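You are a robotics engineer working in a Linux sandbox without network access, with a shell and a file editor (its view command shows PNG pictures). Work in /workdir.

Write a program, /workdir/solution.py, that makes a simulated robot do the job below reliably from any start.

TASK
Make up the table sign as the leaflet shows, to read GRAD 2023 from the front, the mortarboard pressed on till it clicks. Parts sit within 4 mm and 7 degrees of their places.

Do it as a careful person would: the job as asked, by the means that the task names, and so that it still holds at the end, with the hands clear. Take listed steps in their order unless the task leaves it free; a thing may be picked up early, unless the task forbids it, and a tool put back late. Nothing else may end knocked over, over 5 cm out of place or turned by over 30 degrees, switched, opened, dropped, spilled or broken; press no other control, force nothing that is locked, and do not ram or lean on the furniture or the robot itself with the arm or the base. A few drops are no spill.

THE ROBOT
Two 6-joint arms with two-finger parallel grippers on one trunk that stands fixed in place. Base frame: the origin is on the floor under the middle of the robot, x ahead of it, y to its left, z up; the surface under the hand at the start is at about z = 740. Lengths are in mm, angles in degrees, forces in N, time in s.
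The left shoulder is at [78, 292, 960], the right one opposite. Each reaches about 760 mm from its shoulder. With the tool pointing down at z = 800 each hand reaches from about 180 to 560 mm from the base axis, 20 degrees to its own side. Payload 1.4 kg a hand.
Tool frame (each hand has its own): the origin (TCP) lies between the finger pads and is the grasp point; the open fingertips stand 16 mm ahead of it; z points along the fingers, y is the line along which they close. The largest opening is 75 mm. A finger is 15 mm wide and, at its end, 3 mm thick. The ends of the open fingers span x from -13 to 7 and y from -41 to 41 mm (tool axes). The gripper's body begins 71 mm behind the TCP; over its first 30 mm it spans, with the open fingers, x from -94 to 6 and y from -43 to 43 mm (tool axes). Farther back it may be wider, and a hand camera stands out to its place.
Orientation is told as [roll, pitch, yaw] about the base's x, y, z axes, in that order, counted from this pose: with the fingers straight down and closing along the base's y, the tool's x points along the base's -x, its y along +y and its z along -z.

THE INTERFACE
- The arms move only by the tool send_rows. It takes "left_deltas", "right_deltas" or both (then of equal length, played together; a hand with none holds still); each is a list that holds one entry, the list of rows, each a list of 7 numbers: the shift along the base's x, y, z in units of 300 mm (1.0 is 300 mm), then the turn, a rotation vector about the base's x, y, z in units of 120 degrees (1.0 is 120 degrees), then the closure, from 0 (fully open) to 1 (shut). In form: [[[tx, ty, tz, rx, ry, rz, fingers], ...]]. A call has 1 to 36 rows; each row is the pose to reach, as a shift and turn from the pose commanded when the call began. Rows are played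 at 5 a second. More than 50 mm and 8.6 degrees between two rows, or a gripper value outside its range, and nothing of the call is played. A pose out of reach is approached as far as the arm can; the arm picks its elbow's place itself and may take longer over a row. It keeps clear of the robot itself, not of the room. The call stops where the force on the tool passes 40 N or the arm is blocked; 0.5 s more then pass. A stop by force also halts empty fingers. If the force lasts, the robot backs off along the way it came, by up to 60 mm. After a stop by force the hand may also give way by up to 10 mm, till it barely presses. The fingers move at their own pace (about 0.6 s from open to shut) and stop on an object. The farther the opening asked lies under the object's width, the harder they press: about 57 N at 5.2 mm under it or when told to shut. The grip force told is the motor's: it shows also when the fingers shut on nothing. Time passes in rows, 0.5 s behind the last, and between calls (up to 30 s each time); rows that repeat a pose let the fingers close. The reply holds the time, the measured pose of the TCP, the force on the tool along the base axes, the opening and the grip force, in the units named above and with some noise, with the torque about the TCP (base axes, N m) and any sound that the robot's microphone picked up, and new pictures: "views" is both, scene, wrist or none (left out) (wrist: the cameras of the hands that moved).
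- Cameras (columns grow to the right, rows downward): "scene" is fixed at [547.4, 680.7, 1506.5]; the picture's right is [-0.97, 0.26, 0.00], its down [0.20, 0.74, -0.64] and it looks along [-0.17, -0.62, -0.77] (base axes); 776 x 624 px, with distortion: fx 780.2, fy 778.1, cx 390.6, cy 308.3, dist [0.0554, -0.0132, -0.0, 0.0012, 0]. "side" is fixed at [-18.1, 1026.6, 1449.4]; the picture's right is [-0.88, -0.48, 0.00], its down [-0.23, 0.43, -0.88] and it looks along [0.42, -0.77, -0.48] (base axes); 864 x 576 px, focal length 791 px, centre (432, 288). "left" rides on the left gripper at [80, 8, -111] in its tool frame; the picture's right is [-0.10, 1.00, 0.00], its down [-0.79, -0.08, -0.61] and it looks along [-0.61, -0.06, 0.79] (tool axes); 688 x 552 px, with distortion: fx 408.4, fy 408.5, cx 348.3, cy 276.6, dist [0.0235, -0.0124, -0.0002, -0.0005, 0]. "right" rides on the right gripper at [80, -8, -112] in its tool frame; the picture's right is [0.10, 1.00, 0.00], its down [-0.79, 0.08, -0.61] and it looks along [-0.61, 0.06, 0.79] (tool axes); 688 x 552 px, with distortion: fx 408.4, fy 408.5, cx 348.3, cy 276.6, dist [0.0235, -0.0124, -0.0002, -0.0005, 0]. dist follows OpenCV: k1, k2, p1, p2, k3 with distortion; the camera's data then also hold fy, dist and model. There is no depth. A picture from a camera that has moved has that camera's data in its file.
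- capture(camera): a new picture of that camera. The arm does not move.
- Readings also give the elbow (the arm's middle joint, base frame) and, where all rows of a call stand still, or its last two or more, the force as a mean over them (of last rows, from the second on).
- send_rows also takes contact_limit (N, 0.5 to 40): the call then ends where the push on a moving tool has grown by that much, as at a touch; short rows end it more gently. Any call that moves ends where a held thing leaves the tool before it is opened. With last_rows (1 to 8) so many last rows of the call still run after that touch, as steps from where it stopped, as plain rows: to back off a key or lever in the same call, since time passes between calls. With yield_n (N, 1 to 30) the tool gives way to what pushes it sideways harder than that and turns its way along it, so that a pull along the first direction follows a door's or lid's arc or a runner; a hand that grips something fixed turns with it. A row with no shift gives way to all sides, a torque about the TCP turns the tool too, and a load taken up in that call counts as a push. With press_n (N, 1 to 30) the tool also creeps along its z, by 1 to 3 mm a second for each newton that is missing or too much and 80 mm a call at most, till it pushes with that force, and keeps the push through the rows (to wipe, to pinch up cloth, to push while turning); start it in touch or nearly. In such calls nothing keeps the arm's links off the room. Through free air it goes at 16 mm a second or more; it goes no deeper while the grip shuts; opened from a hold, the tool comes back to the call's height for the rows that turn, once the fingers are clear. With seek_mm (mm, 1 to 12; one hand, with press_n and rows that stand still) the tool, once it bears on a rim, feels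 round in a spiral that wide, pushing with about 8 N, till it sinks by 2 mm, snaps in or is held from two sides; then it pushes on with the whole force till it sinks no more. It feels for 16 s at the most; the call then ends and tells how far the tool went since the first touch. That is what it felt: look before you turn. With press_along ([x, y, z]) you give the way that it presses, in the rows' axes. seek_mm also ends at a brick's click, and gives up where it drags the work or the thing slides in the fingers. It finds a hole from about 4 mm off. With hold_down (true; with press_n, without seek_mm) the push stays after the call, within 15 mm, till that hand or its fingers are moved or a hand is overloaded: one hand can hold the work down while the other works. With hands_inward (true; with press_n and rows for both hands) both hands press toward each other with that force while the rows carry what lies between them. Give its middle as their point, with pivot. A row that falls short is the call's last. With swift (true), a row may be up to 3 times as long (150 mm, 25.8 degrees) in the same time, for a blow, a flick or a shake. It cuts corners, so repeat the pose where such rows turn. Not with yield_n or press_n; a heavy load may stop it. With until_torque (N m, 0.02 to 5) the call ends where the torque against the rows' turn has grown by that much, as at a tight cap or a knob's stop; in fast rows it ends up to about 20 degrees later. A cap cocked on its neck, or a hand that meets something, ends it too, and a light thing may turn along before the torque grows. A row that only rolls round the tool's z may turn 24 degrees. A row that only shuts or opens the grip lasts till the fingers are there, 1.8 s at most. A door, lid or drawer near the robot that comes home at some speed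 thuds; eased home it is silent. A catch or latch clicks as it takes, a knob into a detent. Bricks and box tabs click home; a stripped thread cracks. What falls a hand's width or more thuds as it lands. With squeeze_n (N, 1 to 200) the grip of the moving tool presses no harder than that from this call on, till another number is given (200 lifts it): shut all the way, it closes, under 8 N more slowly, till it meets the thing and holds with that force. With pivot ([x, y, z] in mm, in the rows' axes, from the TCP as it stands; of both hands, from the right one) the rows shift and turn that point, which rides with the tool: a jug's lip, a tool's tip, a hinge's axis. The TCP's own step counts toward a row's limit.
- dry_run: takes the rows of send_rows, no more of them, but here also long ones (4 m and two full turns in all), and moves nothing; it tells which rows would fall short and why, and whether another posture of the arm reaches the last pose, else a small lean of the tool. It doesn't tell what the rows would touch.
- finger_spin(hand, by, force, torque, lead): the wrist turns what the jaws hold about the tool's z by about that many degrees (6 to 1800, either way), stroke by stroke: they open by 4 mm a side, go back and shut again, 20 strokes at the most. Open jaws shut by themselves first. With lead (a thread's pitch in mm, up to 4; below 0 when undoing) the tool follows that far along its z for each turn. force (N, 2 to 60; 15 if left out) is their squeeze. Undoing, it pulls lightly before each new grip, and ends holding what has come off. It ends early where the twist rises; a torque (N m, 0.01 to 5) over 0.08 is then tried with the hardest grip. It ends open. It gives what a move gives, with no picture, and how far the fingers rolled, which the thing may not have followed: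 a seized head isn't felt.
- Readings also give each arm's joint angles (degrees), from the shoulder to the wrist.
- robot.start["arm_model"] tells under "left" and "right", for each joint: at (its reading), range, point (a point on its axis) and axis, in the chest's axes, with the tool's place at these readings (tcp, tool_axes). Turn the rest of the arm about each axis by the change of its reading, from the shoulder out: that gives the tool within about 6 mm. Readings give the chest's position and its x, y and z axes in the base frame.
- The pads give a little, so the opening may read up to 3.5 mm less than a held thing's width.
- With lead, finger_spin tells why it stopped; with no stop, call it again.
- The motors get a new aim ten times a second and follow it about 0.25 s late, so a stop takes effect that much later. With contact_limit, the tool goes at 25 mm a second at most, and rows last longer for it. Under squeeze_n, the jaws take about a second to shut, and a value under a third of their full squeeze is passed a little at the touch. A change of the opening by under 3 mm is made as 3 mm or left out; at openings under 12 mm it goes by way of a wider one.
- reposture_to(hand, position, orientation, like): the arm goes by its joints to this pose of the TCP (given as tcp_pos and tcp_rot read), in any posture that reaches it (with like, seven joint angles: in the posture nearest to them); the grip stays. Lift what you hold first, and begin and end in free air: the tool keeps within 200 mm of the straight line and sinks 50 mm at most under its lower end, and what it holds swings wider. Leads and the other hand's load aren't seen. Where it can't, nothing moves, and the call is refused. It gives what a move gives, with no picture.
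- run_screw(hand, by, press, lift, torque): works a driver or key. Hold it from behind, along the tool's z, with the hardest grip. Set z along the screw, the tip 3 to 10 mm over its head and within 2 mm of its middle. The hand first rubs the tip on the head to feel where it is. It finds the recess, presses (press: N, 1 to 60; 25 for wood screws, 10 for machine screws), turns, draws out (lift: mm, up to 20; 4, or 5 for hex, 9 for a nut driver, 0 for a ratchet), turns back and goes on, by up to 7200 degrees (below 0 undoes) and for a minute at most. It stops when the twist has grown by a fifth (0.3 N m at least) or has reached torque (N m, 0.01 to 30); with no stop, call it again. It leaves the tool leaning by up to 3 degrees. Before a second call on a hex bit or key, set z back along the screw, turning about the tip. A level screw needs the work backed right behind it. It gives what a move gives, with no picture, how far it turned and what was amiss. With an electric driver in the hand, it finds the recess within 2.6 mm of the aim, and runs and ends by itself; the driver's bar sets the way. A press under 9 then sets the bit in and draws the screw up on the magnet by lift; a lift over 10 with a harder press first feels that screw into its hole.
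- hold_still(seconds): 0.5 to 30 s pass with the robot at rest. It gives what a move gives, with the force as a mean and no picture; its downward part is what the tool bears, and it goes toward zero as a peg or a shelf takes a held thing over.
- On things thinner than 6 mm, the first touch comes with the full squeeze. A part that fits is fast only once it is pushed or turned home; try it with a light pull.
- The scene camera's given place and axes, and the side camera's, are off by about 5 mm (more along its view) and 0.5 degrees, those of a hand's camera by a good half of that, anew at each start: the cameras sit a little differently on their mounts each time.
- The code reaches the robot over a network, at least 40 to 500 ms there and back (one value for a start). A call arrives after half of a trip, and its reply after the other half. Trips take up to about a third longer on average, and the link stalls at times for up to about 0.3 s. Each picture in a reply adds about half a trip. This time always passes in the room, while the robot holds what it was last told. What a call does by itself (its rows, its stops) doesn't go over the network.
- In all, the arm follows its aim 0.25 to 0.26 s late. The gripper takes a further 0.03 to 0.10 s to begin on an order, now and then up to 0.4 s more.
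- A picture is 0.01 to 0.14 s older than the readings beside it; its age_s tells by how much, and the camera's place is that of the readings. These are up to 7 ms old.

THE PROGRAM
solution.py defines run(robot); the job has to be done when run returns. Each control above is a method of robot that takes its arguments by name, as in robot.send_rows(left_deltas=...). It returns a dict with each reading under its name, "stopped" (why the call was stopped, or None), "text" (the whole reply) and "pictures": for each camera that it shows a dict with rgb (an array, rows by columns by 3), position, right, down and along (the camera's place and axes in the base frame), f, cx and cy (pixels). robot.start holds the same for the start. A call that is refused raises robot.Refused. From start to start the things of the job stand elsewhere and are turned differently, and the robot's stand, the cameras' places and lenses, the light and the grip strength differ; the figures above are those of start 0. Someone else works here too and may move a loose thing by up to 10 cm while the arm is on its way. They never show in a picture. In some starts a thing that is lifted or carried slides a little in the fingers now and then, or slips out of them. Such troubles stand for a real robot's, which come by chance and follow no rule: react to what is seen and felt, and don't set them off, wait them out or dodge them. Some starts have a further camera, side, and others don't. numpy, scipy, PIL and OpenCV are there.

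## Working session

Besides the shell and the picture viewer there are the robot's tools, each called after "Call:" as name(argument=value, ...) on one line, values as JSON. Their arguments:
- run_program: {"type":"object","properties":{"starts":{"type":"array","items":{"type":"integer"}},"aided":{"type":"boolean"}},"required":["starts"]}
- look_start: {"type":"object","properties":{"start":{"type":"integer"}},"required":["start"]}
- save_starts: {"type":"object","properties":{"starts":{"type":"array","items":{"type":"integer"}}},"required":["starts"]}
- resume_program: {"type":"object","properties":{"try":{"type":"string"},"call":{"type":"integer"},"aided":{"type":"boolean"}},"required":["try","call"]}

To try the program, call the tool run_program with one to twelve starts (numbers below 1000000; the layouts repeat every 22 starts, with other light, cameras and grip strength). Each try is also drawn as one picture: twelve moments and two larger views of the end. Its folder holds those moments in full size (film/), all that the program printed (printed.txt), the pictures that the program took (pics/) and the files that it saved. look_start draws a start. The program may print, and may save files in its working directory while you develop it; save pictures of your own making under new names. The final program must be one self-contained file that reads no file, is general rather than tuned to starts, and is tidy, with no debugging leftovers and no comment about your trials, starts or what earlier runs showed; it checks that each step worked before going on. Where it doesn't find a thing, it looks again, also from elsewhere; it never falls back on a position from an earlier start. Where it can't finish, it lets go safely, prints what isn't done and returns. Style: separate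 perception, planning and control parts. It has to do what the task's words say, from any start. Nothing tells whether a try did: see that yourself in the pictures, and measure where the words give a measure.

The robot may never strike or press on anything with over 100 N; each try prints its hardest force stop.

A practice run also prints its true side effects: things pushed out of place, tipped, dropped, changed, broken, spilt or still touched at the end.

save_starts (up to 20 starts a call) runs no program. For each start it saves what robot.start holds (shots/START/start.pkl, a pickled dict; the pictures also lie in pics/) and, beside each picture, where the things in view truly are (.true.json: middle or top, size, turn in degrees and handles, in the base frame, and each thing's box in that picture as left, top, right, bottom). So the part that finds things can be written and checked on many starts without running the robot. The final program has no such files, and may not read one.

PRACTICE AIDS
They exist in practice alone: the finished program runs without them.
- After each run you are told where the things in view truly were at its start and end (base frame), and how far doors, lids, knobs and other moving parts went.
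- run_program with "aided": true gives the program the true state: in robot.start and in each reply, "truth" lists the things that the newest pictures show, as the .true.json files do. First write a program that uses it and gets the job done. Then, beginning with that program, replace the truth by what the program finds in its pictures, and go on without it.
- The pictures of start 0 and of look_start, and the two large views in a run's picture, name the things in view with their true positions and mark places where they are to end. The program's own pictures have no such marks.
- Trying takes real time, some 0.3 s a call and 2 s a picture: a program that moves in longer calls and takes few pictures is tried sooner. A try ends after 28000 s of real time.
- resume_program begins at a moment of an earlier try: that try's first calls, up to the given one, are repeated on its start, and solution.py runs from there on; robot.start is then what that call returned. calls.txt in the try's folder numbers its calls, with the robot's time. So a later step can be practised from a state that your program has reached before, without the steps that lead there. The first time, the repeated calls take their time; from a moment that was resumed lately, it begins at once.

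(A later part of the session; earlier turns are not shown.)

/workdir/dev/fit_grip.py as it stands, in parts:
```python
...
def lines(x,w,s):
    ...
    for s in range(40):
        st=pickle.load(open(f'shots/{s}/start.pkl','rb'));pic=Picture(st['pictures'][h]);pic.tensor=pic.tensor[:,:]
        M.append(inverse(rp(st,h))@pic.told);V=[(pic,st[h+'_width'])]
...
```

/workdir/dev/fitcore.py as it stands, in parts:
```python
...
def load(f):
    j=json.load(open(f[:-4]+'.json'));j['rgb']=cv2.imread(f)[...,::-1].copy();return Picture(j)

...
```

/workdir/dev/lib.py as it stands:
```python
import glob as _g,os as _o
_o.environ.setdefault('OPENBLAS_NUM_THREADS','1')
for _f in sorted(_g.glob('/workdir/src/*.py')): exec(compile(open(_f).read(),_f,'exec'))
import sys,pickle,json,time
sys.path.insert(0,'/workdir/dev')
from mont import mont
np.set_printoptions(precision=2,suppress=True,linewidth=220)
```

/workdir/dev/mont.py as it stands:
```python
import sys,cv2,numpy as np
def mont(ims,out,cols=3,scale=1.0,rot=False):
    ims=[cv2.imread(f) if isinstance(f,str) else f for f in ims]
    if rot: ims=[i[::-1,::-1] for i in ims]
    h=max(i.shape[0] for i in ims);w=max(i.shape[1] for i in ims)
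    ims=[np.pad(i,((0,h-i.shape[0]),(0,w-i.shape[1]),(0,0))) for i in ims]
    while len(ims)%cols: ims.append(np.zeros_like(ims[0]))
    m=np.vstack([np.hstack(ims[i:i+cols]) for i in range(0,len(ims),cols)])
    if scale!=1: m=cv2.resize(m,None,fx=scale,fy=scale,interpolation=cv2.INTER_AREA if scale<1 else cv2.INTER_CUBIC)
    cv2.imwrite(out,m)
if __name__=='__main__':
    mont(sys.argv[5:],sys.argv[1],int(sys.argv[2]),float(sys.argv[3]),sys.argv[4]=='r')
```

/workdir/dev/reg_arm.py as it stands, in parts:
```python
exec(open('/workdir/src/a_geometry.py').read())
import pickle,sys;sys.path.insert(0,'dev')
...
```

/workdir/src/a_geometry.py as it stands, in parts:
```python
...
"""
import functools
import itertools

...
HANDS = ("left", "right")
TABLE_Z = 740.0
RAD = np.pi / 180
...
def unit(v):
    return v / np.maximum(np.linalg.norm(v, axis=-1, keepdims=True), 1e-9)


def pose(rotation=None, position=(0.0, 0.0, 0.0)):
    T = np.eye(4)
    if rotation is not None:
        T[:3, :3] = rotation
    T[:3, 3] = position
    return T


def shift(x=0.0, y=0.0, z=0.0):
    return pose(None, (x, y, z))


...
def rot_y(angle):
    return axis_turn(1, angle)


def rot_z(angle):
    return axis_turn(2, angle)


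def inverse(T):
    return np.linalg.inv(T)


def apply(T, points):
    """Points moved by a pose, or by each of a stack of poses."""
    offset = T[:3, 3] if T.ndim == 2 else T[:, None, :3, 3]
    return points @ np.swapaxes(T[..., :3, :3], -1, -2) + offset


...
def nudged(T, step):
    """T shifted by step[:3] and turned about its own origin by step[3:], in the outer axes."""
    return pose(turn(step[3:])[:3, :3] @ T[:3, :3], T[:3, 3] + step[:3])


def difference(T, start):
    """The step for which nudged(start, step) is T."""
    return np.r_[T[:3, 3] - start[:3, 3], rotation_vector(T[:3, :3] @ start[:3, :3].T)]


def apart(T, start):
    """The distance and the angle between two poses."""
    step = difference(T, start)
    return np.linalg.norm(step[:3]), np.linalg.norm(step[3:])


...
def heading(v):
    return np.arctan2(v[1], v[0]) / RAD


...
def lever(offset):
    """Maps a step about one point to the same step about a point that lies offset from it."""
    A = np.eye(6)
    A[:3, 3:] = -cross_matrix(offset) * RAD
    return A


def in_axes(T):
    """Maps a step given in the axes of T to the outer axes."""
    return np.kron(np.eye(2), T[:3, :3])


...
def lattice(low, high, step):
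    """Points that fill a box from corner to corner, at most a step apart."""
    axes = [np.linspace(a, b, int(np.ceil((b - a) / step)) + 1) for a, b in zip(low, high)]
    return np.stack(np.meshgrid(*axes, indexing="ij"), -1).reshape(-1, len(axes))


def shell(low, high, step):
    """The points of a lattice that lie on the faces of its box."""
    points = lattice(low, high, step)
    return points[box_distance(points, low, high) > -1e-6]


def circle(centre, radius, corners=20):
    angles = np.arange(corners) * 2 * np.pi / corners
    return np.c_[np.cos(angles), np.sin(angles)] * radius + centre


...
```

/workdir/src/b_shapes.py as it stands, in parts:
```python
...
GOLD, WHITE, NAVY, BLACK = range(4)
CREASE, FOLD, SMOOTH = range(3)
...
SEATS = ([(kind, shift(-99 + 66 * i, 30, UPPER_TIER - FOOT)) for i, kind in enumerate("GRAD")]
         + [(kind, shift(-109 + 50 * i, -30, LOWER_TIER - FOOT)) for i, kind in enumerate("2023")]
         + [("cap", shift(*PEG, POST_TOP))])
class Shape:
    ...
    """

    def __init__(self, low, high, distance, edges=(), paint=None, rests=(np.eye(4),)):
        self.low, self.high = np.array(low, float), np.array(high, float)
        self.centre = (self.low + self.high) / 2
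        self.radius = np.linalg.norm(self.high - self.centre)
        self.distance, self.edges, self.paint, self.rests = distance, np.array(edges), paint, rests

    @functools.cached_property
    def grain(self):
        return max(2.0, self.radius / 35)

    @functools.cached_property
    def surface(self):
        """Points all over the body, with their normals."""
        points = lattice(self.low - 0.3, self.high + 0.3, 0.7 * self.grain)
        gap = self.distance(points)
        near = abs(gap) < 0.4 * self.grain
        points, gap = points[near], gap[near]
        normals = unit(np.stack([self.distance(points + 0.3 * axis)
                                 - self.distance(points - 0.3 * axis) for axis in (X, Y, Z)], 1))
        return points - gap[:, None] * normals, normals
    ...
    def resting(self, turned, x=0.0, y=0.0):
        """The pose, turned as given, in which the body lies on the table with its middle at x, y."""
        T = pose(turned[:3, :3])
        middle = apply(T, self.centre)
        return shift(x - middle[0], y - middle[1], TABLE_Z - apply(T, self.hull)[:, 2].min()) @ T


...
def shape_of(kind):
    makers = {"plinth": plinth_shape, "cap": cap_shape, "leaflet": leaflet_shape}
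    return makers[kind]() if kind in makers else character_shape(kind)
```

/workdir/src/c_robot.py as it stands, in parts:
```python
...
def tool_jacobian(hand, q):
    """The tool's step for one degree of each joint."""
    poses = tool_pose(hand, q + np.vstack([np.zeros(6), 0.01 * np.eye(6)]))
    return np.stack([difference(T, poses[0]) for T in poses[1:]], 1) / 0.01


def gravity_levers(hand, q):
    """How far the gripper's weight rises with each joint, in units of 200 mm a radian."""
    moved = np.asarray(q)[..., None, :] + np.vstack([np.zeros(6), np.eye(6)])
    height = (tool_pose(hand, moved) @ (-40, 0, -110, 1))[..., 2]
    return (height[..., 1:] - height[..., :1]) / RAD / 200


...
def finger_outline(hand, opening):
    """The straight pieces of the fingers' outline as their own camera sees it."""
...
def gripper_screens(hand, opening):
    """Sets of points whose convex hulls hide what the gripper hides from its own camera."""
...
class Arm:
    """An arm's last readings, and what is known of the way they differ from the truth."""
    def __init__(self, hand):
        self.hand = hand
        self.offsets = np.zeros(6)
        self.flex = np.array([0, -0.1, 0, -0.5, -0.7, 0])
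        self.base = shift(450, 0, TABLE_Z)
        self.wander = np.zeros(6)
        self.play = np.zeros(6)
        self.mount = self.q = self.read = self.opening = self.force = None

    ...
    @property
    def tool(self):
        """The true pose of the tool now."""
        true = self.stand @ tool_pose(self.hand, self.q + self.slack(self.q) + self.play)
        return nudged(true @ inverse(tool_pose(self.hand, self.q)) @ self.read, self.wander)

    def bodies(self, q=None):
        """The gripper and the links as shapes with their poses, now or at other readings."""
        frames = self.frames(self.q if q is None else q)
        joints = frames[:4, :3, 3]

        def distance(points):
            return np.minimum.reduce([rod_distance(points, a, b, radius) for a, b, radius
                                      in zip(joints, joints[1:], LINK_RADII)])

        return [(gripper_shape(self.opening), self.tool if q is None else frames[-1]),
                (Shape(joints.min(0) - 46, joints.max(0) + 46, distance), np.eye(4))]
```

```bash
cd /workdir; sed -i 's/        self.mount = self.q = self.read/        self.q = self.read/; s/    def tool(self):/    def pose(self):/; s/self.tool if q is None/self.pose if q is None/' src/c_robot.py
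cat > src/d_vision.py <<'E'


# ======================================================================================
# Perception: fitting shapes to a picture
# ======================================================================================

# Brightness and yellowness of each paint against the table, in natural logarithms.
TONES = np.array([(0.05, 1.3), (0.5, 0.05), (-0.7, -0.55), (-0.8, 0.05)], np.float32)
SHADE = 0.5
FEWEST_SAMPLES = 25

Fit = collections.namedtuple("Fit", "pose information gradient score")
Outline = collections.namedtuple("Outline", "points tangents outward")


class Picture:
    """A camera's picture. Points that go with it are given in that camera's frame."""

    def __init__(self, camera, data):
        self.camera = camera
        self.rgb = np.asarray(data["rgb"])
        self.height, self.width = self.rgb.shape[:2]
        self.focal = np.array([data["f"], data.get("fy", data["f"])])
        self.centre = np.array([data["cx"], data["cy"]])
        self.lens = np.asarray(data.get("dist", np.zeros(5)), float)
        u, _, vt = np.linalg.svd(np.c_[data["right"], data["down"], data["along"]])
        self.told = pose(u @ vt, data["position"])
        self.screen = np.zeros((self.height, self.width), np.uint8)

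    @functools.cached_property
    def gradients(self):
        """The structure tensor of the colours, against the brightness round about."""
        image = cv2.GaussianBlur(self.rgb.astype(np.float32), (0, 0), 0.7)
        dx, dy = (cv2.Scharr(image, -1, *axis, scale=1 / 32) for axis in ((1, 0), (0, 1)))
        mean = np.full((1, 3), 1 / 3, np.float32)
        level = (cv2.GaussianBlur(cv2.transform(image, mean), (0, 0), 4.0) + 30.0) ** 2
        return np.dstack([cv2.transform(part, mean) / level for part in (dx * dx, dx * dy, dy * dy)])

    @functools.cached_property
    def tones(self):
        """Brightness and yellowness against the picture's greys, at halving resolutions."""
        image = self.rgb.astype(np.float32) + 12
        bright, yellow = np.log(image.mean(2)), 1.3 * np.log(image[..., 0] / image[..., 2])
        grey = (abs(yellow) < 0.3) & (bright > np.log(75)) & (self.screen == 0)
        levels = [np.dstack([tone - np.median(tone[grey] if grey.any() else tone)
                             for tone in (bright, yellow)])]
        for _ in range(3):
            levels.append(cv2.pyrDown(levels[-1]))
        return levels

    def project(self, points):
        xy = points[..., :2] / np.maximum(points[..., 2:], 1.0)
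        x, y = xy[..., 0], xy[..., 1]
        r2 = np.minimum(x * x + y * y, 2.0)
        k1, k2, p1, p2, k3 = self.lens
        radial = 1 + r2 * (k1 + r2 * (k2 + r2 * k3))
        bent = np.stack([x * radial + 2 * p1 * x * y + p2 * (r2 + 2 * x * x),
                         y * radial + p1 * (r2 + 2 * y * y) + 2 * p2 * x * y], -1)
        return bent * self.focal + self.centre

    def shows(self, points):
        """Which points lie in the picture and aren't screened by the camera's own gripper."""
        pixels = self.project(points)
        size = np.array([self.width, self.height])
        inside = (points[..., 2] > 30) & ((pixels > 3) & (pixels < size - 4)).all(-1)
        cells = np.where(inside[..., None], pixels, 0).astype(int)
        return inside & (self.screen[cells[..., 1], cells[..., 0]] == 0)

    def hide(self, hulls):
        for points in hulls:
            corners = np.round(self.project(points)).astype(np.int32)
            cv2.fillConvexPoly(self.screen, cv2.convexHull(corners), 1)
        self.screen = cv2.dilate(self.screen, np.ones((7, 7), np.uint8))

    def tones_at(self, points, grain):
        """The tones at a 2-D array of points, smoothed to about that many mm."""
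        pixels_per_grain = grain * self.focal[0] / max(np.median(points[..., 2]), 50.0)
        level = int(np.clip(np.log2(pixels_per_grain), 0, 3))
        return sample(self.tones[level], self.project(points) / 2 ** level)


def sample(image, pixels, method=cv2.INTER_LINEAR):
    return cv2.remap(image, pixels.astype(np.float32), None, method,
                     borderMode=cv2.BORDER_REPLICATE)


def hidden(points, bodies, margin):
    """Which points lie behind one of the bodies, given as shapes with their poses."""
    result = np.zeros(len(points), bool)
    for shape, T in bodies:
        back = inverse(T)
        starts = apply(back, points)
        length = np.linalg.norm(points, axis=1)
        rays = (back[:3, 3] - starts) / length[:, None]
        middle = ((shape.centre - starts) * rays).sum(1)
        miss = ((starts + middle[:, None] * rays - shape.centre) ** 2).sum(1)
        half = np.sqrt(np.maximum((shape.radius + 2) ** 2 - miss, 0))
        way, end = np.maximum(middle - half, 1.5), np.minimum(middle + half, length - 25)
        live = np.flatnonzero((way < end) & ~result)
        for count in range(45):
            if not len(live):
                break
            gap = shape.distance(starts[live] + way[live, None] * rays[live]) - margin
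            result[live[gap < 0]] = True
            way[live] += np.maximum(gap, 1.0 + 0.15 * count)
            live = live[(gap >= 0) & (way[live] < end[live])]
    return result


def along_lines(picture, lines, T, spacing):
    """Points spread over lines a few pixels apart, with the line that each lies on."""
    ends = picture.project(apply(T, lines))
    length = np.minimum(np.linalg.norm(ends[:, 1] - ends[:, 0], axis=1), 1200)
    counts = np.round(length / max(spacing, length.sum() / 2500)).astype(int)
    index = np.repeat(np.arange(len(lines)), counts)
    share = (np.arange(len(index)) - (np.cumsum(counts) - counts)[index] + 0.5) / counts[index]
    spans = lines[index, 1] - lines[index, 0]
    return lines[index, 0] + share[:, None] * spans, unit(spans), index


def visible_outline(picture, shape, T, screens):
    """Samples of those edges of a shape that the picture should show."""
    points, tangents, index = along_lines(picture, shape.edges[:, :6].reshape(-1, 2, 3), T, 3.0)
    edges = shape.edges[index]
    first, second, kind, rounding = edges[:, 6:9], edges[:, 9:12], edges[:, 12], edges[:, 13:]
    view = unit(inverse(T)[:3, 3] - points)
    facing = np.stack([(first * view).sum(1), (second * view).sum(1)]) > 0
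    inner, rim = facing.all(0), facing.any(0) & ~facing.all(0)
    keep = np.select([kind == FOLD, kind == SMOOTH], [inner, rim], inner | rim)
    keep &= picture.shows(apply(T, points))
    seen = apply(T, points[keep])
    keep[keep] = ~(hidden(seen, [(shape, T)], -0.3) | hidden(seen, screens, 1.5))

    bisector, outward = unit(first + second), unit(np.cross(tangents, view))
    outward *= np.sign((outward * bisector).sum(1, keepdims=True)) * rim[:, None]
    axis = (first + second) / np.maximum(1 + (first * second).sum(1, keepdims=True), 0.3)
    points = points + rounding * (np.where(rim[:, None], outward, bisector) - axis)
    return Outline(points[keep], tangents[keep], outward[keep])


def project_outline(picture, outline, T):
    """The samples' pixels, their normals, and how far a step of the shape moves them that way."""
    points = apply(T, outline.points)
    pixels = picture.project(points)
    ahead = picture.project(points + 0.5 * outline.tangents @ T[:3, :3].T)
    normals = unit(ahead - pixels)[:, ::-1] * (1, -1)
    slope = np.c_[normals, -(normals * points[:, :2]).sum(1) / points[:, 2]]
    slope *= picture.focal[0] / points[:, 2:]
    return pixels, normals, np.c_[slope, np.cross(points - T[:3, 3], slope) * RAD]


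def edge_strength(picture, pixels, normals, offsets):
    """The picture's gradient across and along each sample, at offsets along its normal."""
    tensor = sample(picture.gradients, pixels[:, None] + offsets[:, None] * normals[:, None],
                    cv2.INTER_CUBIC)
    nx, ny = normals[:, :1], normals[:, 1:]
    across = tensor[..., 0] * nx * nx + 2 * tensor[..., 1] * nx * ny + tensor[..., 2] * ny * ny
    along = tensor[..., 0] + tensor[..., 2] - across
    return np.sqrt(np.maximum(across, 0)), np.sqrt(np.maximum(along, 0))


def nearest_edges(picture, pixels, normals, window):
    """For each sample, the offset of the likeliest edge within a window, and a weight for it."""
    offsets = np.arange(-window - 0.5, window + 0.51, 0.5)
    across, along = edge_strength(picture, pixels, normals, offsets)
    middle = across[:, 1:-1]
    peaks = ((middle > across[:, :-2]) & (middle >= across[:, 2:])
             & (middle > 2.5 * along[:, 1:-1]) & (middle > 0.012))
    merit = peaks * np.sqrt(middle) * np.exp(-0.5 * (offsets[1:-1] / (0.6 * window)) ** 2)
    best = merit.argmax(1) + 1
    before, peak, after = (across[np.arange(len(best)), best + i] for i in (-1, 0, 1))
    found = merit.max(1) > 0
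    fine = 0.25 * (before - after) / np.minimum(before - 2 * peak + after, -1e-9)
    return np.where(found, offsets[best] + fine, 0), found * peak / (peak + 0.03)


def pixel_spread(picture, outline, T, covariance):
    """How many pixels the samples may lie off, as a standard deviation."""
    slopes = project_outline(picture, outline, T)[2]
    return np.sqrt(np.percentile(((slopes @ covariance) * slopes).sum(1), 90))


def rough_fit(picture, outline, T, covariance, random):
    """The pose, among many drawn round T, at which most samples fall on edges."""
    few = Outline(*(part[::len(part) // 150 + 1] for part in outline))
    for _ in range(4):
        spread = pixel_spread(picture, few, T, covariance)
        if spread < 1.0:
            break
        window = int(min(3 * spread + 3, 60))
        pixels, normals, slopes = project_outline(picture, few, T)
        across, along = edge_strength(picture, pixels, normals, np.arange(-window, window + 1.0))
        merit = np.maximum(across - 1.5 * along, 0)
        blur = max(0.7, window / 16)
        merit = ndimage.gaussian_filter1d(
            ndimage.maximum_filter1d(merit / (merit + 0.03), int(1.5 * blur), axis=1), blur, axis=1)
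        merit[:, [0, -1]] = merit.mean()
        mean, scatter = np.zeros(6), covariance
        for _ in range(5):
            steps = mean + random.standard_normal((1200, 6)) @ np.linalg.cholesky(scatter).T
            cells = np.clip(np.round(steps @ slopes.T) + window, 0, 2 * window).astype(int)
            best = steps[np.argsort(-merit[np.arange(len(merit)), cells].sum(1))[:30]]
            mean, scatter = best.mean(0), 1.3 * np.cov(best.T) + 1e-4 * covariance
        T, covariance = nudged(T, best[0]), covariance / 9
    return T


def fine_fit(picture, outline, T, prior, covariance):
    """The least-squares fit of the samples to the picture's edges, near a prior pose."""
    stiffness = np.zeros((7, 7))
    stiffness[:6, :6], stiffness[6, 6] = np.linalg.inv(covariance), 1 / 0.25 ** 2
    noise = 0.25 ** 2 * max(1.0, len(outline.points) / 40)
    for window in (3.0, 2.0, 2.0, 1.5, 1.5):
        pixels, normals, slopes = project_outline(picture, outline, T)
        swell = np.sign((slopes[:, :3] * (outline.outward @ T[:3, :3].T)).sum(1))
        slopes = np.c_[slopes, swell]
        offsets, weights = nearest_edges(picture, pixels, normals, window)
        weights = weights / (1 + (offsets / (0.35 * window)) ** 2) / noise
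        information, gradient = slopes.T @ (slopes * weights[:, None]), slopes.T @ (offsets * weights)
        step = np.linalg.solve(information + stiffness,
                               gradient + stiffness @ np.r_[difference(prior, T), 0])
        T = nudged(T, step[:6])
    score = np.mean((weights > 0) & (abs(offsets - slopes @ step) < 0.8))
    gradient = gradient - information[:, :6] @ step[:6]
    share = information[:6, 6] / (information[6, 6] + stiffness[6, 6])
    return Fit(T, information[:6, :6] - np.outer(share, information[6, :6]),
               gradient[:6] - share * gradient[6], score)


def fit_shape(picture, shape, T, covariance, screens, random):
    """The best fit of a shape near a pose, or None where too little of it is in view."""
    outline = visible_outline(picture, shape, T, screens)
    if len(outline.points) < FEWEST_SAMPLES:
        return None
    start = rough_fit(picture, outline, T, covariance, random)
    if pixel_spread(picture, outline, T, np.diag(difference(start, T) ** 2)) > 2:
        outline = visible_outline(picture, shape, start, screens)
        if len(outline.points) < FEWEST_SAMPLES:
            return None
    return fine_fit(picture, outline, start, T, covariance)


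def fit_fingers(picture, opening, T, covariance, random):
    points, tangents, _ = along_lines(picture, finger_outline(picture.camera, opening), T, 4.0)
    keep = picture.shows(apply(T, points))
    outline = Outline(points[keep], tangents[keep], 0 * points[keep])
    fits = [fine_fit(picture, outline, rough_fit(picture, outline, T, covariance, random), T,
                     covariance) for _ in range(3)]
    return max(fits, key=lambda fit: fit.score)


class Patch:
    """The picture round a point, seen straight on at a fixed scale, to match shapes against."""

    def __init__(self, picture, centre, radius, grain, up, screens):
        along = unit(centre)
        right = unit(np.cross(Y, along))
        self.axes = np.c_[right, np.cross(along, right), along]
        self.centre, self.grain, self.up = centre, grain, up
        self.half = int(radius / grain) + 5
        ticks = np.arange(-self.half, self.half + 1) * grain
        points = centre + np.stack(np.meshgrid(ticks, ticks), -1) @ self.axes[:, :2].T
        self.shown = picture.shows(points)
        self.shown[self.shown] = ~hidden(points[self.shown], screens, 1.0)
        self.tones = picture.tones_at(points, grain)
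        if self.shown.any():
            plain = self.shown & (abs(self.tones) < 0.35).all(-1)
            self.tones[~self.shown] = np.median(self.tones[plain if plain.any() else self.shown], 0)

    def draw(self, shape, turned):
        """The shape as it would look here, and the pixel of its middle."""
        points, normals = shape.surface
        R = self.axes.T @ turned[:3, :3]
        depth = np.linalg.norm(self.centre)
        placed = (points - shape.centre) @ R.T + depth * Z
        front = np.flatnonzero(((normals @ R.T) * placed).sum(1) < 0)
        front = front[np.argsort(-placed[front, 2])]
        cells = np.round(placed[front, :2] * depth / placed[front, 2:] / self.grain).astype(int)
        cells = np.clip(cells, 4 - self.half, self.half - 4)
        middle = 3 - cells.min(0)
        cells += middle
        tones = TONES[shape.paints[front]]
        tones[:, 0] -= SHADE * (1 - np.clip(normals[front] @ turned[:3, :3].T @ self.up, 0, 1))
        drawing = np.zeros((*(cells.max(0)[::-1] + 4), 2), np.float32)
        drawing[cells[:, 1], cells[:, 0]] = tones
        return cv2.GaussianBlur(drawing, (0, 0), 0.6), middle

    def match(self, shape, turned):
        """How like the shape the patch is at best, and the shape's middle there."""
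        drawing, middle = self.draw(shape, turned)
        likeness = cv2.matchTemplate(self.tones, drawing, cv2.TM_CCOEFF_NORMED)
        _, best, _, corner = cv2.minMaxLoc(likeness)
        return best, self.centre + self.axes[:, :2] @ (corner + middle - self.half) * self.grain
E
python3 - <<'E'
s=open('/workdir/src/a_geometry.py').read()
s=s.replace('import functools\n','import collections\nimport functools\n');open('/workdir/src/a_geometry.py','w').write(s)
s=open('/workdir/src/b_shapes.py').read()
s=s.replace('''    @functools.cached_property
    def hull''','''    @functools.cached_property
    def paints(self):
        return self.paint(self.surface[0])

    @functools.cached_property
    def hull''');open('/workdir/src/b_shapes.py','w').write(s)
E
cat > src/e_world.py <<'E'


# ======================================================================================
# Perception: where everything is
# ======================================================================================

# Standard deviations of a pose's step: shifts along x, y, z and turns about them.
ON_TABLE = (20, 20, 0.15, 0.1, 0.1, 20)
NUDGED = (2, 2, 0.01, 0.01, 0.01, 2)
ANY_WAY = (5, 5, 5, 6, 6, 6)
WANDER = (0.7, 0.7, 0.7, 0.18, 0.18, 0.18)
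FIT_FLOOR = (0.08, 0.08, 0.25, 0.08, 0.08, 0.05)

TABLE_AREA = ((130, -690), (820, 690))
GOOD_FIT, GOOD_LIKENESS = 0.55, 0.6


def variances(deviations):
    return np.diag(np.square(deviations, dtype=float))


class Frame:
    """A camera or a thing: a pose that is known against a parent, or against the base."""

    def __init__(self, parent=None, local=None):
        self.parent, self.local = parent, local

    @property
    def pose(self):
        return self.local if self.parent is None else self.parent.pose @ self.local


class Thing(Frame):
    def __init__(self, kind):
        super().__init__()
        self.kind, self.shape = kind, shape_of(kind)
        self.colour = {"plinth": NAVY, "cap": BLACK}.get(kind, GOLD if kind.isalpha() else WHITE)
        self.handled = False
        self.misses = 0

    @property
    def known(self):
        return self.local is not None and (self.parent is None or isinstance(self.parent, Arm)
                                           or self.parent.known)

    @property
    def middle(self):
        return apply(self.pose, self.shape.centre)


class Estimator:
    """A Kalman filter over poses and over the arms' errors, six numbers to a block."""

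    def __init__(self):
        self.blocks = {}
        self.covariance = np.zeros((0, 0))

    def add(self, owner, name, deviations):
        size = len(self.covariance)
        self.blocks[owner, name] = slice(size, size + 6)
        self.covariance = np.pad(self.covariance, (0, 6))
        self.loosen(owner, name, variances(deviations))

    def loosen(self, owner, name, covariance, keep=1.0):
        """Keeps that share of what is known of a block, and adds to its uncertainty."""
        block = self.blocks[owner, name]
        self.covariance[block] *= keep
        self.covariance[:, block] *= keep
        self.covariance[block, block] += covariance

    def jacobian(self, frame):
        """How a frame's pose in the base depends on the blocks."""
        J = np.zeros((6, len(self.covariance)))
        if isinstance(frame, Arm):
            joints = tool_jacobian(frame.hand, frame.q)
            J[:, self.blocks[frame, "offsets"]] = joints
            J[:, self.blocks[frame, "flex"]] = joints * gravity_levers(frame.hand, frame.q)
            J[:, self.blocks[frame, "base"]] = lever(frame.read[:3, 3] - frame.base[:3, 3])
            J[:, self.blocks[frame, "wander"]] = np.eye(6)
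        elif frame.parent is None:
            J[:, self.blocks[frame, "local"]] = np.eye(6)
        else:
            parent = frame.parent.pose
            J = lever(parent[:3, :3] @ frame.local[:3, 3]) @ self.jacobian(frame.parent)
            J[:, self.blocks[frame, "local"]] = in_axes(parent)
        return J

    def relative(self, frame, viewer):
        """A frame's pose in the viewer's frame, and how that depends on the blocks."""
        seen, eye = frame.pose, viewer.pose
        J = self.jacobian(frame) - lever(seen[:3, 3] - eye[:3, 3]) @ self.jacobian(viewer)
        return inverse(eye) @ seen, in_axes(eye).T @ J

    def predict(self, frame, viewer):
        T, J = self.relative(frame, viewer)
        return T, J @ self.covariance @ J.T + 1e-6 * np.eye(6)

    @staticmethod
    def _softened(fit):
        soften = np.linalg.inv(np.eye(6) + fit.information @ variances(FIT_FLOOR))
        return soften @ fit.information, soften @ fit.gradient

    def surprise(self, frame, viewer, fit):
        """The squared Mahalanobis distance between a fit and what was expected."""
        T, expected = self.predict(frame, viewer)
        H, gradient = self._softened(fit)
        pull = H @ difference(fit.pose, T) + gradient
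        return pull @ np.linalg.solve(H @ expected @ H + H + 1e-4 * np.eye(6), pull)

    def absorb(self, frame, viewer, fit):
        H, gradient = self._softened(fit)
        total = np.zeros(len(self.covariance))
        for _ in range(2):
            T, J = self.relative(frame, viewer)
            spread = self.covariance @ J.T
            gain = spread @ np.linalg.inv(np.eye(6) + H @ J @ spread)
            step = gain @ (H @ (difference(fit.pose, T) + J @ total) + gradient) - total
            total += step
            for (owner, name), block in self.blocks.items():
                value = getattr(owner, name)
                if value is not None and step[block].any():
                    setattr(owner, name,
                            nudged(value, step[block]) if value.ndim == 2 else value + step[block])
        self.covariance -= gain @ H @ spread.T
        self.covariance = (self.covariance + self.covariance.T) / 2


class World:
    """The arms, cameras and things, kept up to date from readings and pictures."""

    def __init__(self, start):
        self.random = np.random.default_rng(0)
        self.filter = Estimator()
        self.arms = {hand: Arm(hand) for hand in HANDS}
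        for arm in self.arms.values():
            arm.take(start)
            self.filter.add(arm, "offsets", (1.0, 0.8, 0.8, 1.8, 1.8, 1.8))
            self.filter.add(arm, "flex", (0.01, 0.2, 0.2, 0.3, 0.4, 0.2))
            self.filter.add(arm, "base", (5, 5, 4, 0.5, 0.5, 0.5))
            self.filter.add(arm, "wander", WANDER)
        self.plinth = Thing("plinth")
        self.parts = [Thing(kind) for kind, _ in SEATS]
        self.things = [self.plinth] + self.parts
        for thing in self.things:
            self.filter.add(thing, "local", ON_TABLE)
        self.leaflet = Thing("leaflet")
        self.cameras = {}
        for name, data in start["pictures"].items():
            self._add_camera(Picture(name, data))

    def _add_camera(self, picture):
        arm = self.arms.get(picture.camera)
        camera = self.cameras[picture.camera] = Frame(arm, picture.told)
        if arm is None:
            self.filter.add(camera, "local", (7, 7, 7, 0.5, 0.5, 0.5))
            return
        camera.local = inverse(arm.read) @ picture.told
        self.filter.add(camera, "local", (3.5, 2.5, 3.5, 0.25, 0.25, 0.25))
        fit = fit_fingers(picture, arm.opening, *self.filter.predict(arm, camera), self.random)
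        if fit.score > GOOD_FIT:
            self.filter.absorb(arm, camera, fit)

    def take(self, reply):
        """Takes in the arms' readings; what was learnt of an arm's small errors fades as it moves."""
        for arm in self.arms.values():
            before = arm.q
            arm.take(reply)
            keep = np.exp(-abs(arm.q - before).max() / 25 - 0.01)
            arm.wander = arm.wander * keep
            self.filter.loosen(arm, "wander", (1 - keep ** 2) * variances(WANDER), keep)

    def put(self, thing, parent, local, deviations):
        """Gives a thing a new pose; the deviations are in its parent's axes."""
        thing.parent, thing.local, thing.misses = parent, local, 0
        self.filter.loosen(thing, "local", variances(deviations), keep=0.0)

    def lose(self, thing):
        thing.parent = thing.local = None

    def bodies(self, without=()):
        """The shapes and poses of the things whose place is known."""
        return [(thing.shape, thing.pose) for thing in self.things + [self.leaflet]
                if thing.known and thing not in without]

    # ----- Following things from picture to picture

    def develop(self, camera, data):
        picture = Picture(camera, data)
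        if camera in HANDS:
            tool = inverse(self.cameras[camera].local)
            picture.hide([apply(tool, points)
                          for points in gripper_screens(camera, self.arms[camera].opening)])
        return picture

    def _screens(self, picture, without=()):
        """What may hide things from the camera, in its frame."""
        bodies = self.bodies(without) + [body for hand, arm in self.arms.items()
                                         if hand != picture.camera for body in arm.bodies()]
        back = inverse(self.cameras[picture.camera].pose)
        return [(shape, back @ T) for shape, T in bodies]

    def share_in_view(self, picture, thing):
        """How much of the side that a thing turns to the camera is in plain view."""
        T = inverse(self.cameras[picture.camera].pose) @ thing.pose
        points, normals = (part[::len(part) // 150] for part in thing.shape.surface)
        points = apply(T, points)
        points = points[((normals @ T[:3, :3].T) * points).sum(1) < 0]
        shown = points[picture.shows(points)]
        return np.sum(~hidden(shown, self._screens(picture, [thing]), 1.0)) / max(len(points), 1)

    def follow(self, picture, first=()):
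        """Fits the known things near their places: True where seen, False where missing."""
        seen = {}
        for thing in dict.fromkeys([*first, *self.things]):
            share = self.share_in_view(picture, thing) if thing.known else 0
            if share > (0.12 if thing in first or thing is self.plinth else 0.5):
                if self._refit(picture, thing, persist=thing in first):
                    seen[thing], thing.misses = True, 0
                elif share > 0.5:
                    seen[thing] = False
                    thing.misses += 1
        return seen

    def _stir(self, thing):
        """How a thing may have been nudged or have slid, in its parent's axes."""
        if thing.parent is self.plinth:
            return variances((0.5, 0.5, 2.5, 1.5, 1.5, 1.5))
        if thing.parent is not None:
            return variances((2.5, 0.2, 2.5, 0.5, 5, 0.5))
        return variances(NUDGED if lies_flat(thing) else ANY_WAY)

    def _refit(self, picture, thing, persist):
        camera = self.cameras[picture.camera]
        screens = self._screens(picture, [thing])
        T, covariance = self.filter.predict(thing, camera)
        axes = in_axes(inverse(camera.pose) @ (thing.parent.pose if thing.parent else np.eye(4)))
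        stir = self._stir(thing)
        fits = []
        for widen in (0.1, 1, 4, 9) if persist else (0.1, 1):
            loose = covariance + widen * axes @ stir @ axes.T
            fit = fit_shape(picture, thing.shape, T, loose, screens, self.random)
            if fit is None:
                break
            fits.append(fit)
            if fit.score > 0.75:
                break
        fit = max(fits, key=lambda fit: fit.score, default=None)
        if fit is None or fit.score < GOOD_FIT:
            return False
        for _ in range(3):
            if self.filter.surprise(thing, camera, fit) < 30:
                break
            self.filter.loosen(thing, "local", stir)
            stir = 4 * stir
        self.filter.absorb(thing, camera, fit)
        return True

    # ----- Searching for things

    def search(self, picture):
        """Looks all over the table for the things whose place isn't known."""
        for colour in (NAVY, GOLD, WHITE, BLACK):
            group = [thing for thing in self.things if thing.colour == colour]
            for spot in self._spots(picture, colour) if any(t.local is None for t in group) else ():
                wanted = [thing for thing in group if thing.local is None]
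                if not wanted or any(shape.distance(apply(inverse(T), spot[None]))[0] < 5
                                     for shape, T in self.bodies()):
                    continue
                kind, fit, flat = self.identify(picture, spot, group, wanted)
                thing = next((thing for thing in wanted if thing.kind == kind), None)
                if thing is not None:
                    self._enter(picture, thing, fit, flat)

    def _enter(self, picture, thing, fit, flat):
        camera = self.cameras[picture.camera]
        T = camera.pose @ fit.pose
        if flat:
            self.put(thing, None, laid_flat(thing.shape, T), ON_TABLE)
        else:
            self.put(thing, None, T, (20, 20, 8, 15, 15, 20))
        self.filter.absorb(thing, camera, fit)

    def _spots(self, picture, colour):
        """Places on the table where the picture shows unexplained patches of a colour."""
        eye = self.cameras[picture.camera].pose
        step = 6
        xs, ys = (np.arange(low, high, step) for low, high in zip(*TABLE_AREA))
        table = np.stack(np.meshgrid(xs, ys, [TABLE_Z + 1], indexing="ij"), -1)[:, :, 0]
        points = apply(inverse(eye), table)
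        free = picture.shows(points)
        free[free] = ~hidden(points[free], self._screens(picture), 3.0)
        bright, yellow = np.moveaxis(picture.tones_at(points, 3.0), -1, 0)
        plain = free & (abs(bright) < 0.5) & (abs(yellow) < 0.2)
        bright = bright - (ndimage.gaussian_filter(bright * plain, 10)
                           / (ndimage.gaussian_filter(1.0 * plain, 10) + 0.01))
        likely, width, least, height = {
            NAVY: ((yellow < -0.22) & (bright < -0.3), 7, 0.3, 50),
            GOLD: (yellow > 0.4, 3, 0.2, 12),
            WHITE: ((bright > 0.2) & (abs(yellow) < 0.3), 2.5, 0.1, 15),
            BLACK: ((bright < -0.5) & (abs(yellow) < 0.22), 3, 0.4, 18)}[colour]
        density = ndimage.gaussian_filter(1.0 * (likely & free), width)
        peaks = (density == ndimage.maximum_filter(density, int(3 * width))) & (density > least)
        spots = table[peaks][np.argsort(-density[peaks])]
        spots += (eye[:3, 3] - spots) * height / (eye[2, 3] - TABLE_Z)
        return spots[:14]

    def identify(self, picture, spot, group, wanted, without=()):
        """Which kind of the group lies at a spot, with its fit and whether it lies flat."""
        camera = self.cameras[picture.camera]
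        back = inverse(camera.pose)
        screens = self._screens(picture, without)
        first = group[0].shape
        patch = Patch(picture, apply(back, spot), 1.6 * first.radius, first.grain, back[:3, 2],
                      screens)
        tumbled = {thing.kind for thing in wanted if thing.handled}
        matches = []
        for kind in dict.fromkeys(thing.kind for thing in group):
            shape = shape_of(kind)
            for rest in shape.rests if kind in tumbled else shape.rests[:1]:
                turns = rot_z(np.arange(0, 360, 12)) @ rest
                tried = [(*patch.match(shape, back @ turned), turned) for turned in turns]
                tried.sort(key=lambda match: -match[0])
                matches += [(*match, kind) for match in tried[:2]]
        matches.sort(key=lambda match: -match[0])
        best = (0, None, None, False)
        for likeness, middle, turned, kind in matches[:4]:
            if likeness < max(GOOD_LIKENESS - 0.15, matches[0][0] - 0.12):
                break
            shape = shape_of(kind)
            ray = apply(camera.pose, middle) - camera.pose[:3, 3]
            height = apply(shape.resting(turned), shape.centre)[2]
            middle = camera.pose[:3, 3] + ray * (height - camera.pose[2, 3]) / ray[2]
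            for flat in (True, False) if kind in tumbled else (True,):
                fit = self._fit_new(picture, shape, shape.resting(turned, *middle[:2]), flat, screens)
                if fit is None or fit.score < GOOD_FIT:
                    continue
                likeness = patch.match(shape, fit.pose)[0]
                merit = likeness + 0.5 * fit.score - 0.05 * (not flat)
                if likeness > GOOD_LIKENESS and merit > best[0]:
                    best = (merit, kind, fit, flat)
        return best[1:]

    def _fit_new(self, picture, shape, T, flat, screens):
        camera = self.cameras[picture.camera]
        eye = camera.pose
        middle = apply(T, shape.centre)
        J = lever(middle - eye[:3, 3]) @ self.filter.jacobian(camera)
        # The match has fixed the middle on a ray: what the camera's error leaves open is the
        # depth along that ray and the lean.
        error = J @ self.filter.covariance @ J.T
        ray = unit(middle - eye[:3, 3])
        slide = np.diag([0.0, 0, 0, 1, 1, 0])
        slide[:3, 2] = ray / ray[2]
        reach = 1.5 * shape.grain
        covariance = slide @ error @ slide.T + variances(
            (reach, reach, 0.2, 0.2, 0.2, 5) if flat else (reach, reach, 6, 12, 12, 6))
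        axes = in_axes(eye).T @ lever(T[:3, 3] - middle)
        return fit_shape(picture, shape, inverse(eye) @ T, axes @ covariance @ axes.T, screens,
                         self.random)

    def find_leaflet(self, pictures):
        """Places the leaflet where its pale margin stands out best from what lies round it."""
        sides = [((0, -200), (0, 200), (-1, 0)), ((297, -200), (297, 200), (1, 0)),
                 ((10, -210), (287, -210), (0, -1)), ((10, 210), (287, 210), (0, 1))]
        rim = np.vstack([np.linspace(a, b, 12) for a, b, _ in sides])
        outward = np.repeat([normal for _, _, normal in sides], 12, axis=0)

        def contrast(places, gap):
            T = rot_z(places[:, 2]) @ rot_y(30)
            T[:, :3, 3] = np.c_[places[:, :2], np.full(len(places), TABLE_Z)]
            sheets = [np.c_[np.zeros(len(rim)), (rim + sign * gap * outward)[:, ::-1]]
                      for sign in (-1, 1)]
            total = np.zeros(len(places))
            for picture in pictures:
                back = inverse(self.cameras[picture.camera].pose) @ T
                inner, outer = (apply(back, sheet) for sheet in sheets)
                step = (picture.tones_at(inner, gap) - picture.tones_at(outer, gap)).sum(-1)
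                total += (np.clip(step, -0.2, 0.4) * picture.shows(inner) * picture.shows(outer)).sum(1)
            return total

        places = lattice((560, -320, -24), (800, 320, 24), 12)
        for gap in (14, 8, 5):
            merit = contrast(places, gap)
            best = places[np.argsort(-merit)[:12]]
            places = (best[:, None] + lattice((-1, -1, -1), (1, 1, 1), 0.5) * (0.7 * gap, 0.7 * gap,
                                                                               0.4 * gap)).reshape(-1, 3)
        if merit.max() > 6:
            self.leaflet.local = shift(*best[0, :2], TABLE_Z) @ rot_z(best[0, 2])


def nearest_rest(shape, T):
    """The way of resting that a pose is nearest to, and the angle from it."""
    cosines = [rest[2, :3] @ T[2, :3] for rest in shape.rests]
    return shape.rests[np.argmax(cosines)], np.arccos(min(max(cosines), 1.0)) / RAD


def laid_flat(shape, T):
    """The resting pose on the table that is nearest to a pose."""
    rest, _ = nearest_rest(shape, T)
    spin = T[:3, :3] @ rest[:3, :3].T
    angle = heading((spin[0, 0] + spin[1, 1], spin[1, 0] - spin[0, 1]))
    return shape.resting(rot_z(angle) @ rest, *apply(T, shape.centre)[:2])


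def lies_flat(thing):
    distance, angle = apart(thing.pose, laid_flat(thing.shape, thing.pose))
    return distance < 2 and angle < 2
E
cat >> dev/lib.py <<'E'
KIND={'sign plinth':'plinth','mortarboard':'cap','g-shaped letter':'G','r-shaped letter':'R','a-shaped letter':'A','d-shaped letter':'D','two-shaped numeral':'2','zero-shaped numeral':'0','three-shaped numeral':'3'}
def true_things(s):
    out={}
    for f in _g.glob(f'/workdir/shots/{s}/pics/*.true.json'):
        for t in json.load(open(f))['things']:
            if t['name'] not in KIND: continue
            k=KIND[t['name']];sh=shape_of(k);x,y=t['centre'][:2];T=sh.resting(rot_z(t['yaw'])@sh.rests[0],x,y)
            if k=='cap': T=T@shift(0,2,0)
            out[k,x,y]=(k,T)
    return list(out.values())
def draw(world,pic,scale=1.5,gamma=0.7,seen=None):
    im=(255*(pic.rgb[...,::-1]/255.)**gamma).astype(np.uint8);im[pic.screen>0,2]//=2
    im=cv2.resize(im,None,fx=scale,fy=scale,interpolation=cv2.INTER_CUBIC)
    back=inverse(world.cameras[pic.camera].pose)
    def dot(p,c): cv2.circle(im,tuple(np.round(((p+0.5)*scale-0.5)*16).astype(int)),10,c,-1,cv2.LINE_AA,4)
    for t in world.things:
        if not t.known: continue
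        T=back@t.pose;o=visible_outline(pic,t.shape,T,world._screens(pic,[t]))
        if len(o.points)==0: continue
        px,n,_=project_outline(pic,o,T);off,w=nearest_edges(pic,px,n,1.5)
        for p,ok in zip(px,(w>0)&(abs(off)<0.8)): dot(p,(0,255,0) if ok else (0,0,255))
    if world.leaflet.known:
        P=apply(back@world.leaflet.pose@rot_y(30),shell((0,-210,0),(0,210,297),6));P=P[pic.shows(P)]
        L=apply(inverse(back@world.leaflet.pose@rot_y(30)),P);P=P[(abs(L[:,1])>209)|(L[:,2]<1)|(L[:,2]>296)]
        for p in pic.project(P): dot(p,(255,0,255))
    return im
E
cat > dev/t_find.py <<'E'
exec(open('/workdir/dev/lib.py').read())
ims=[]
for s in map(int,sys.argv[1:]):
    st=pickle.load(open(f'shots/{s}/start.pkl','rb'));t0=time.time()
    w=World(st);pics=[w.develop(c,st['pictures'][c]) for c in ('scene','side','left','right') if c in st['pictures']]
    w.find_leaflet(pics);t1=time.time()
    for p in pics:
        seen=w.follow(p);w.search(p)
    tr=true_things(s);msg=''
    for t in w.things:
        if not t.known: msg+=f' {t.kind}:-';continue
        e=min([(np.linalg.norm(t.middle-apply(T,t.shape.centre)),apart(t.pose,T)[1]) for k,T in tr if k==t.kind] or [(-1,-1)])
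        msg+=f' {t.kind}:{e[0]:.0f}/{e[1]:.0f}'+('!!!' if e[0]>12 or e[1]>8 else '')+('m'*t.misses)
    print(s,f'{t1-t0:.1f} {time.time()-t1:.1f}s',w.leaflet.known,msg,flush=True)
    if len(sys.argv)<4: ims+=[draw(w,p,1) for p in pics]
if ims: mont(ims,'dev/m.png',2 if len(ims)<5 else 4,1 if len(ims)<5 else 0.6)
E
python3 dev/t_find.py 0
```

```text
0 0.7 8.3s True  plinth:3/0 G:3/0 R:3/0 A:3/0 D:3/0 2:3/0 0:3/0 2:2/0 3:3/0 cap:1/1
```

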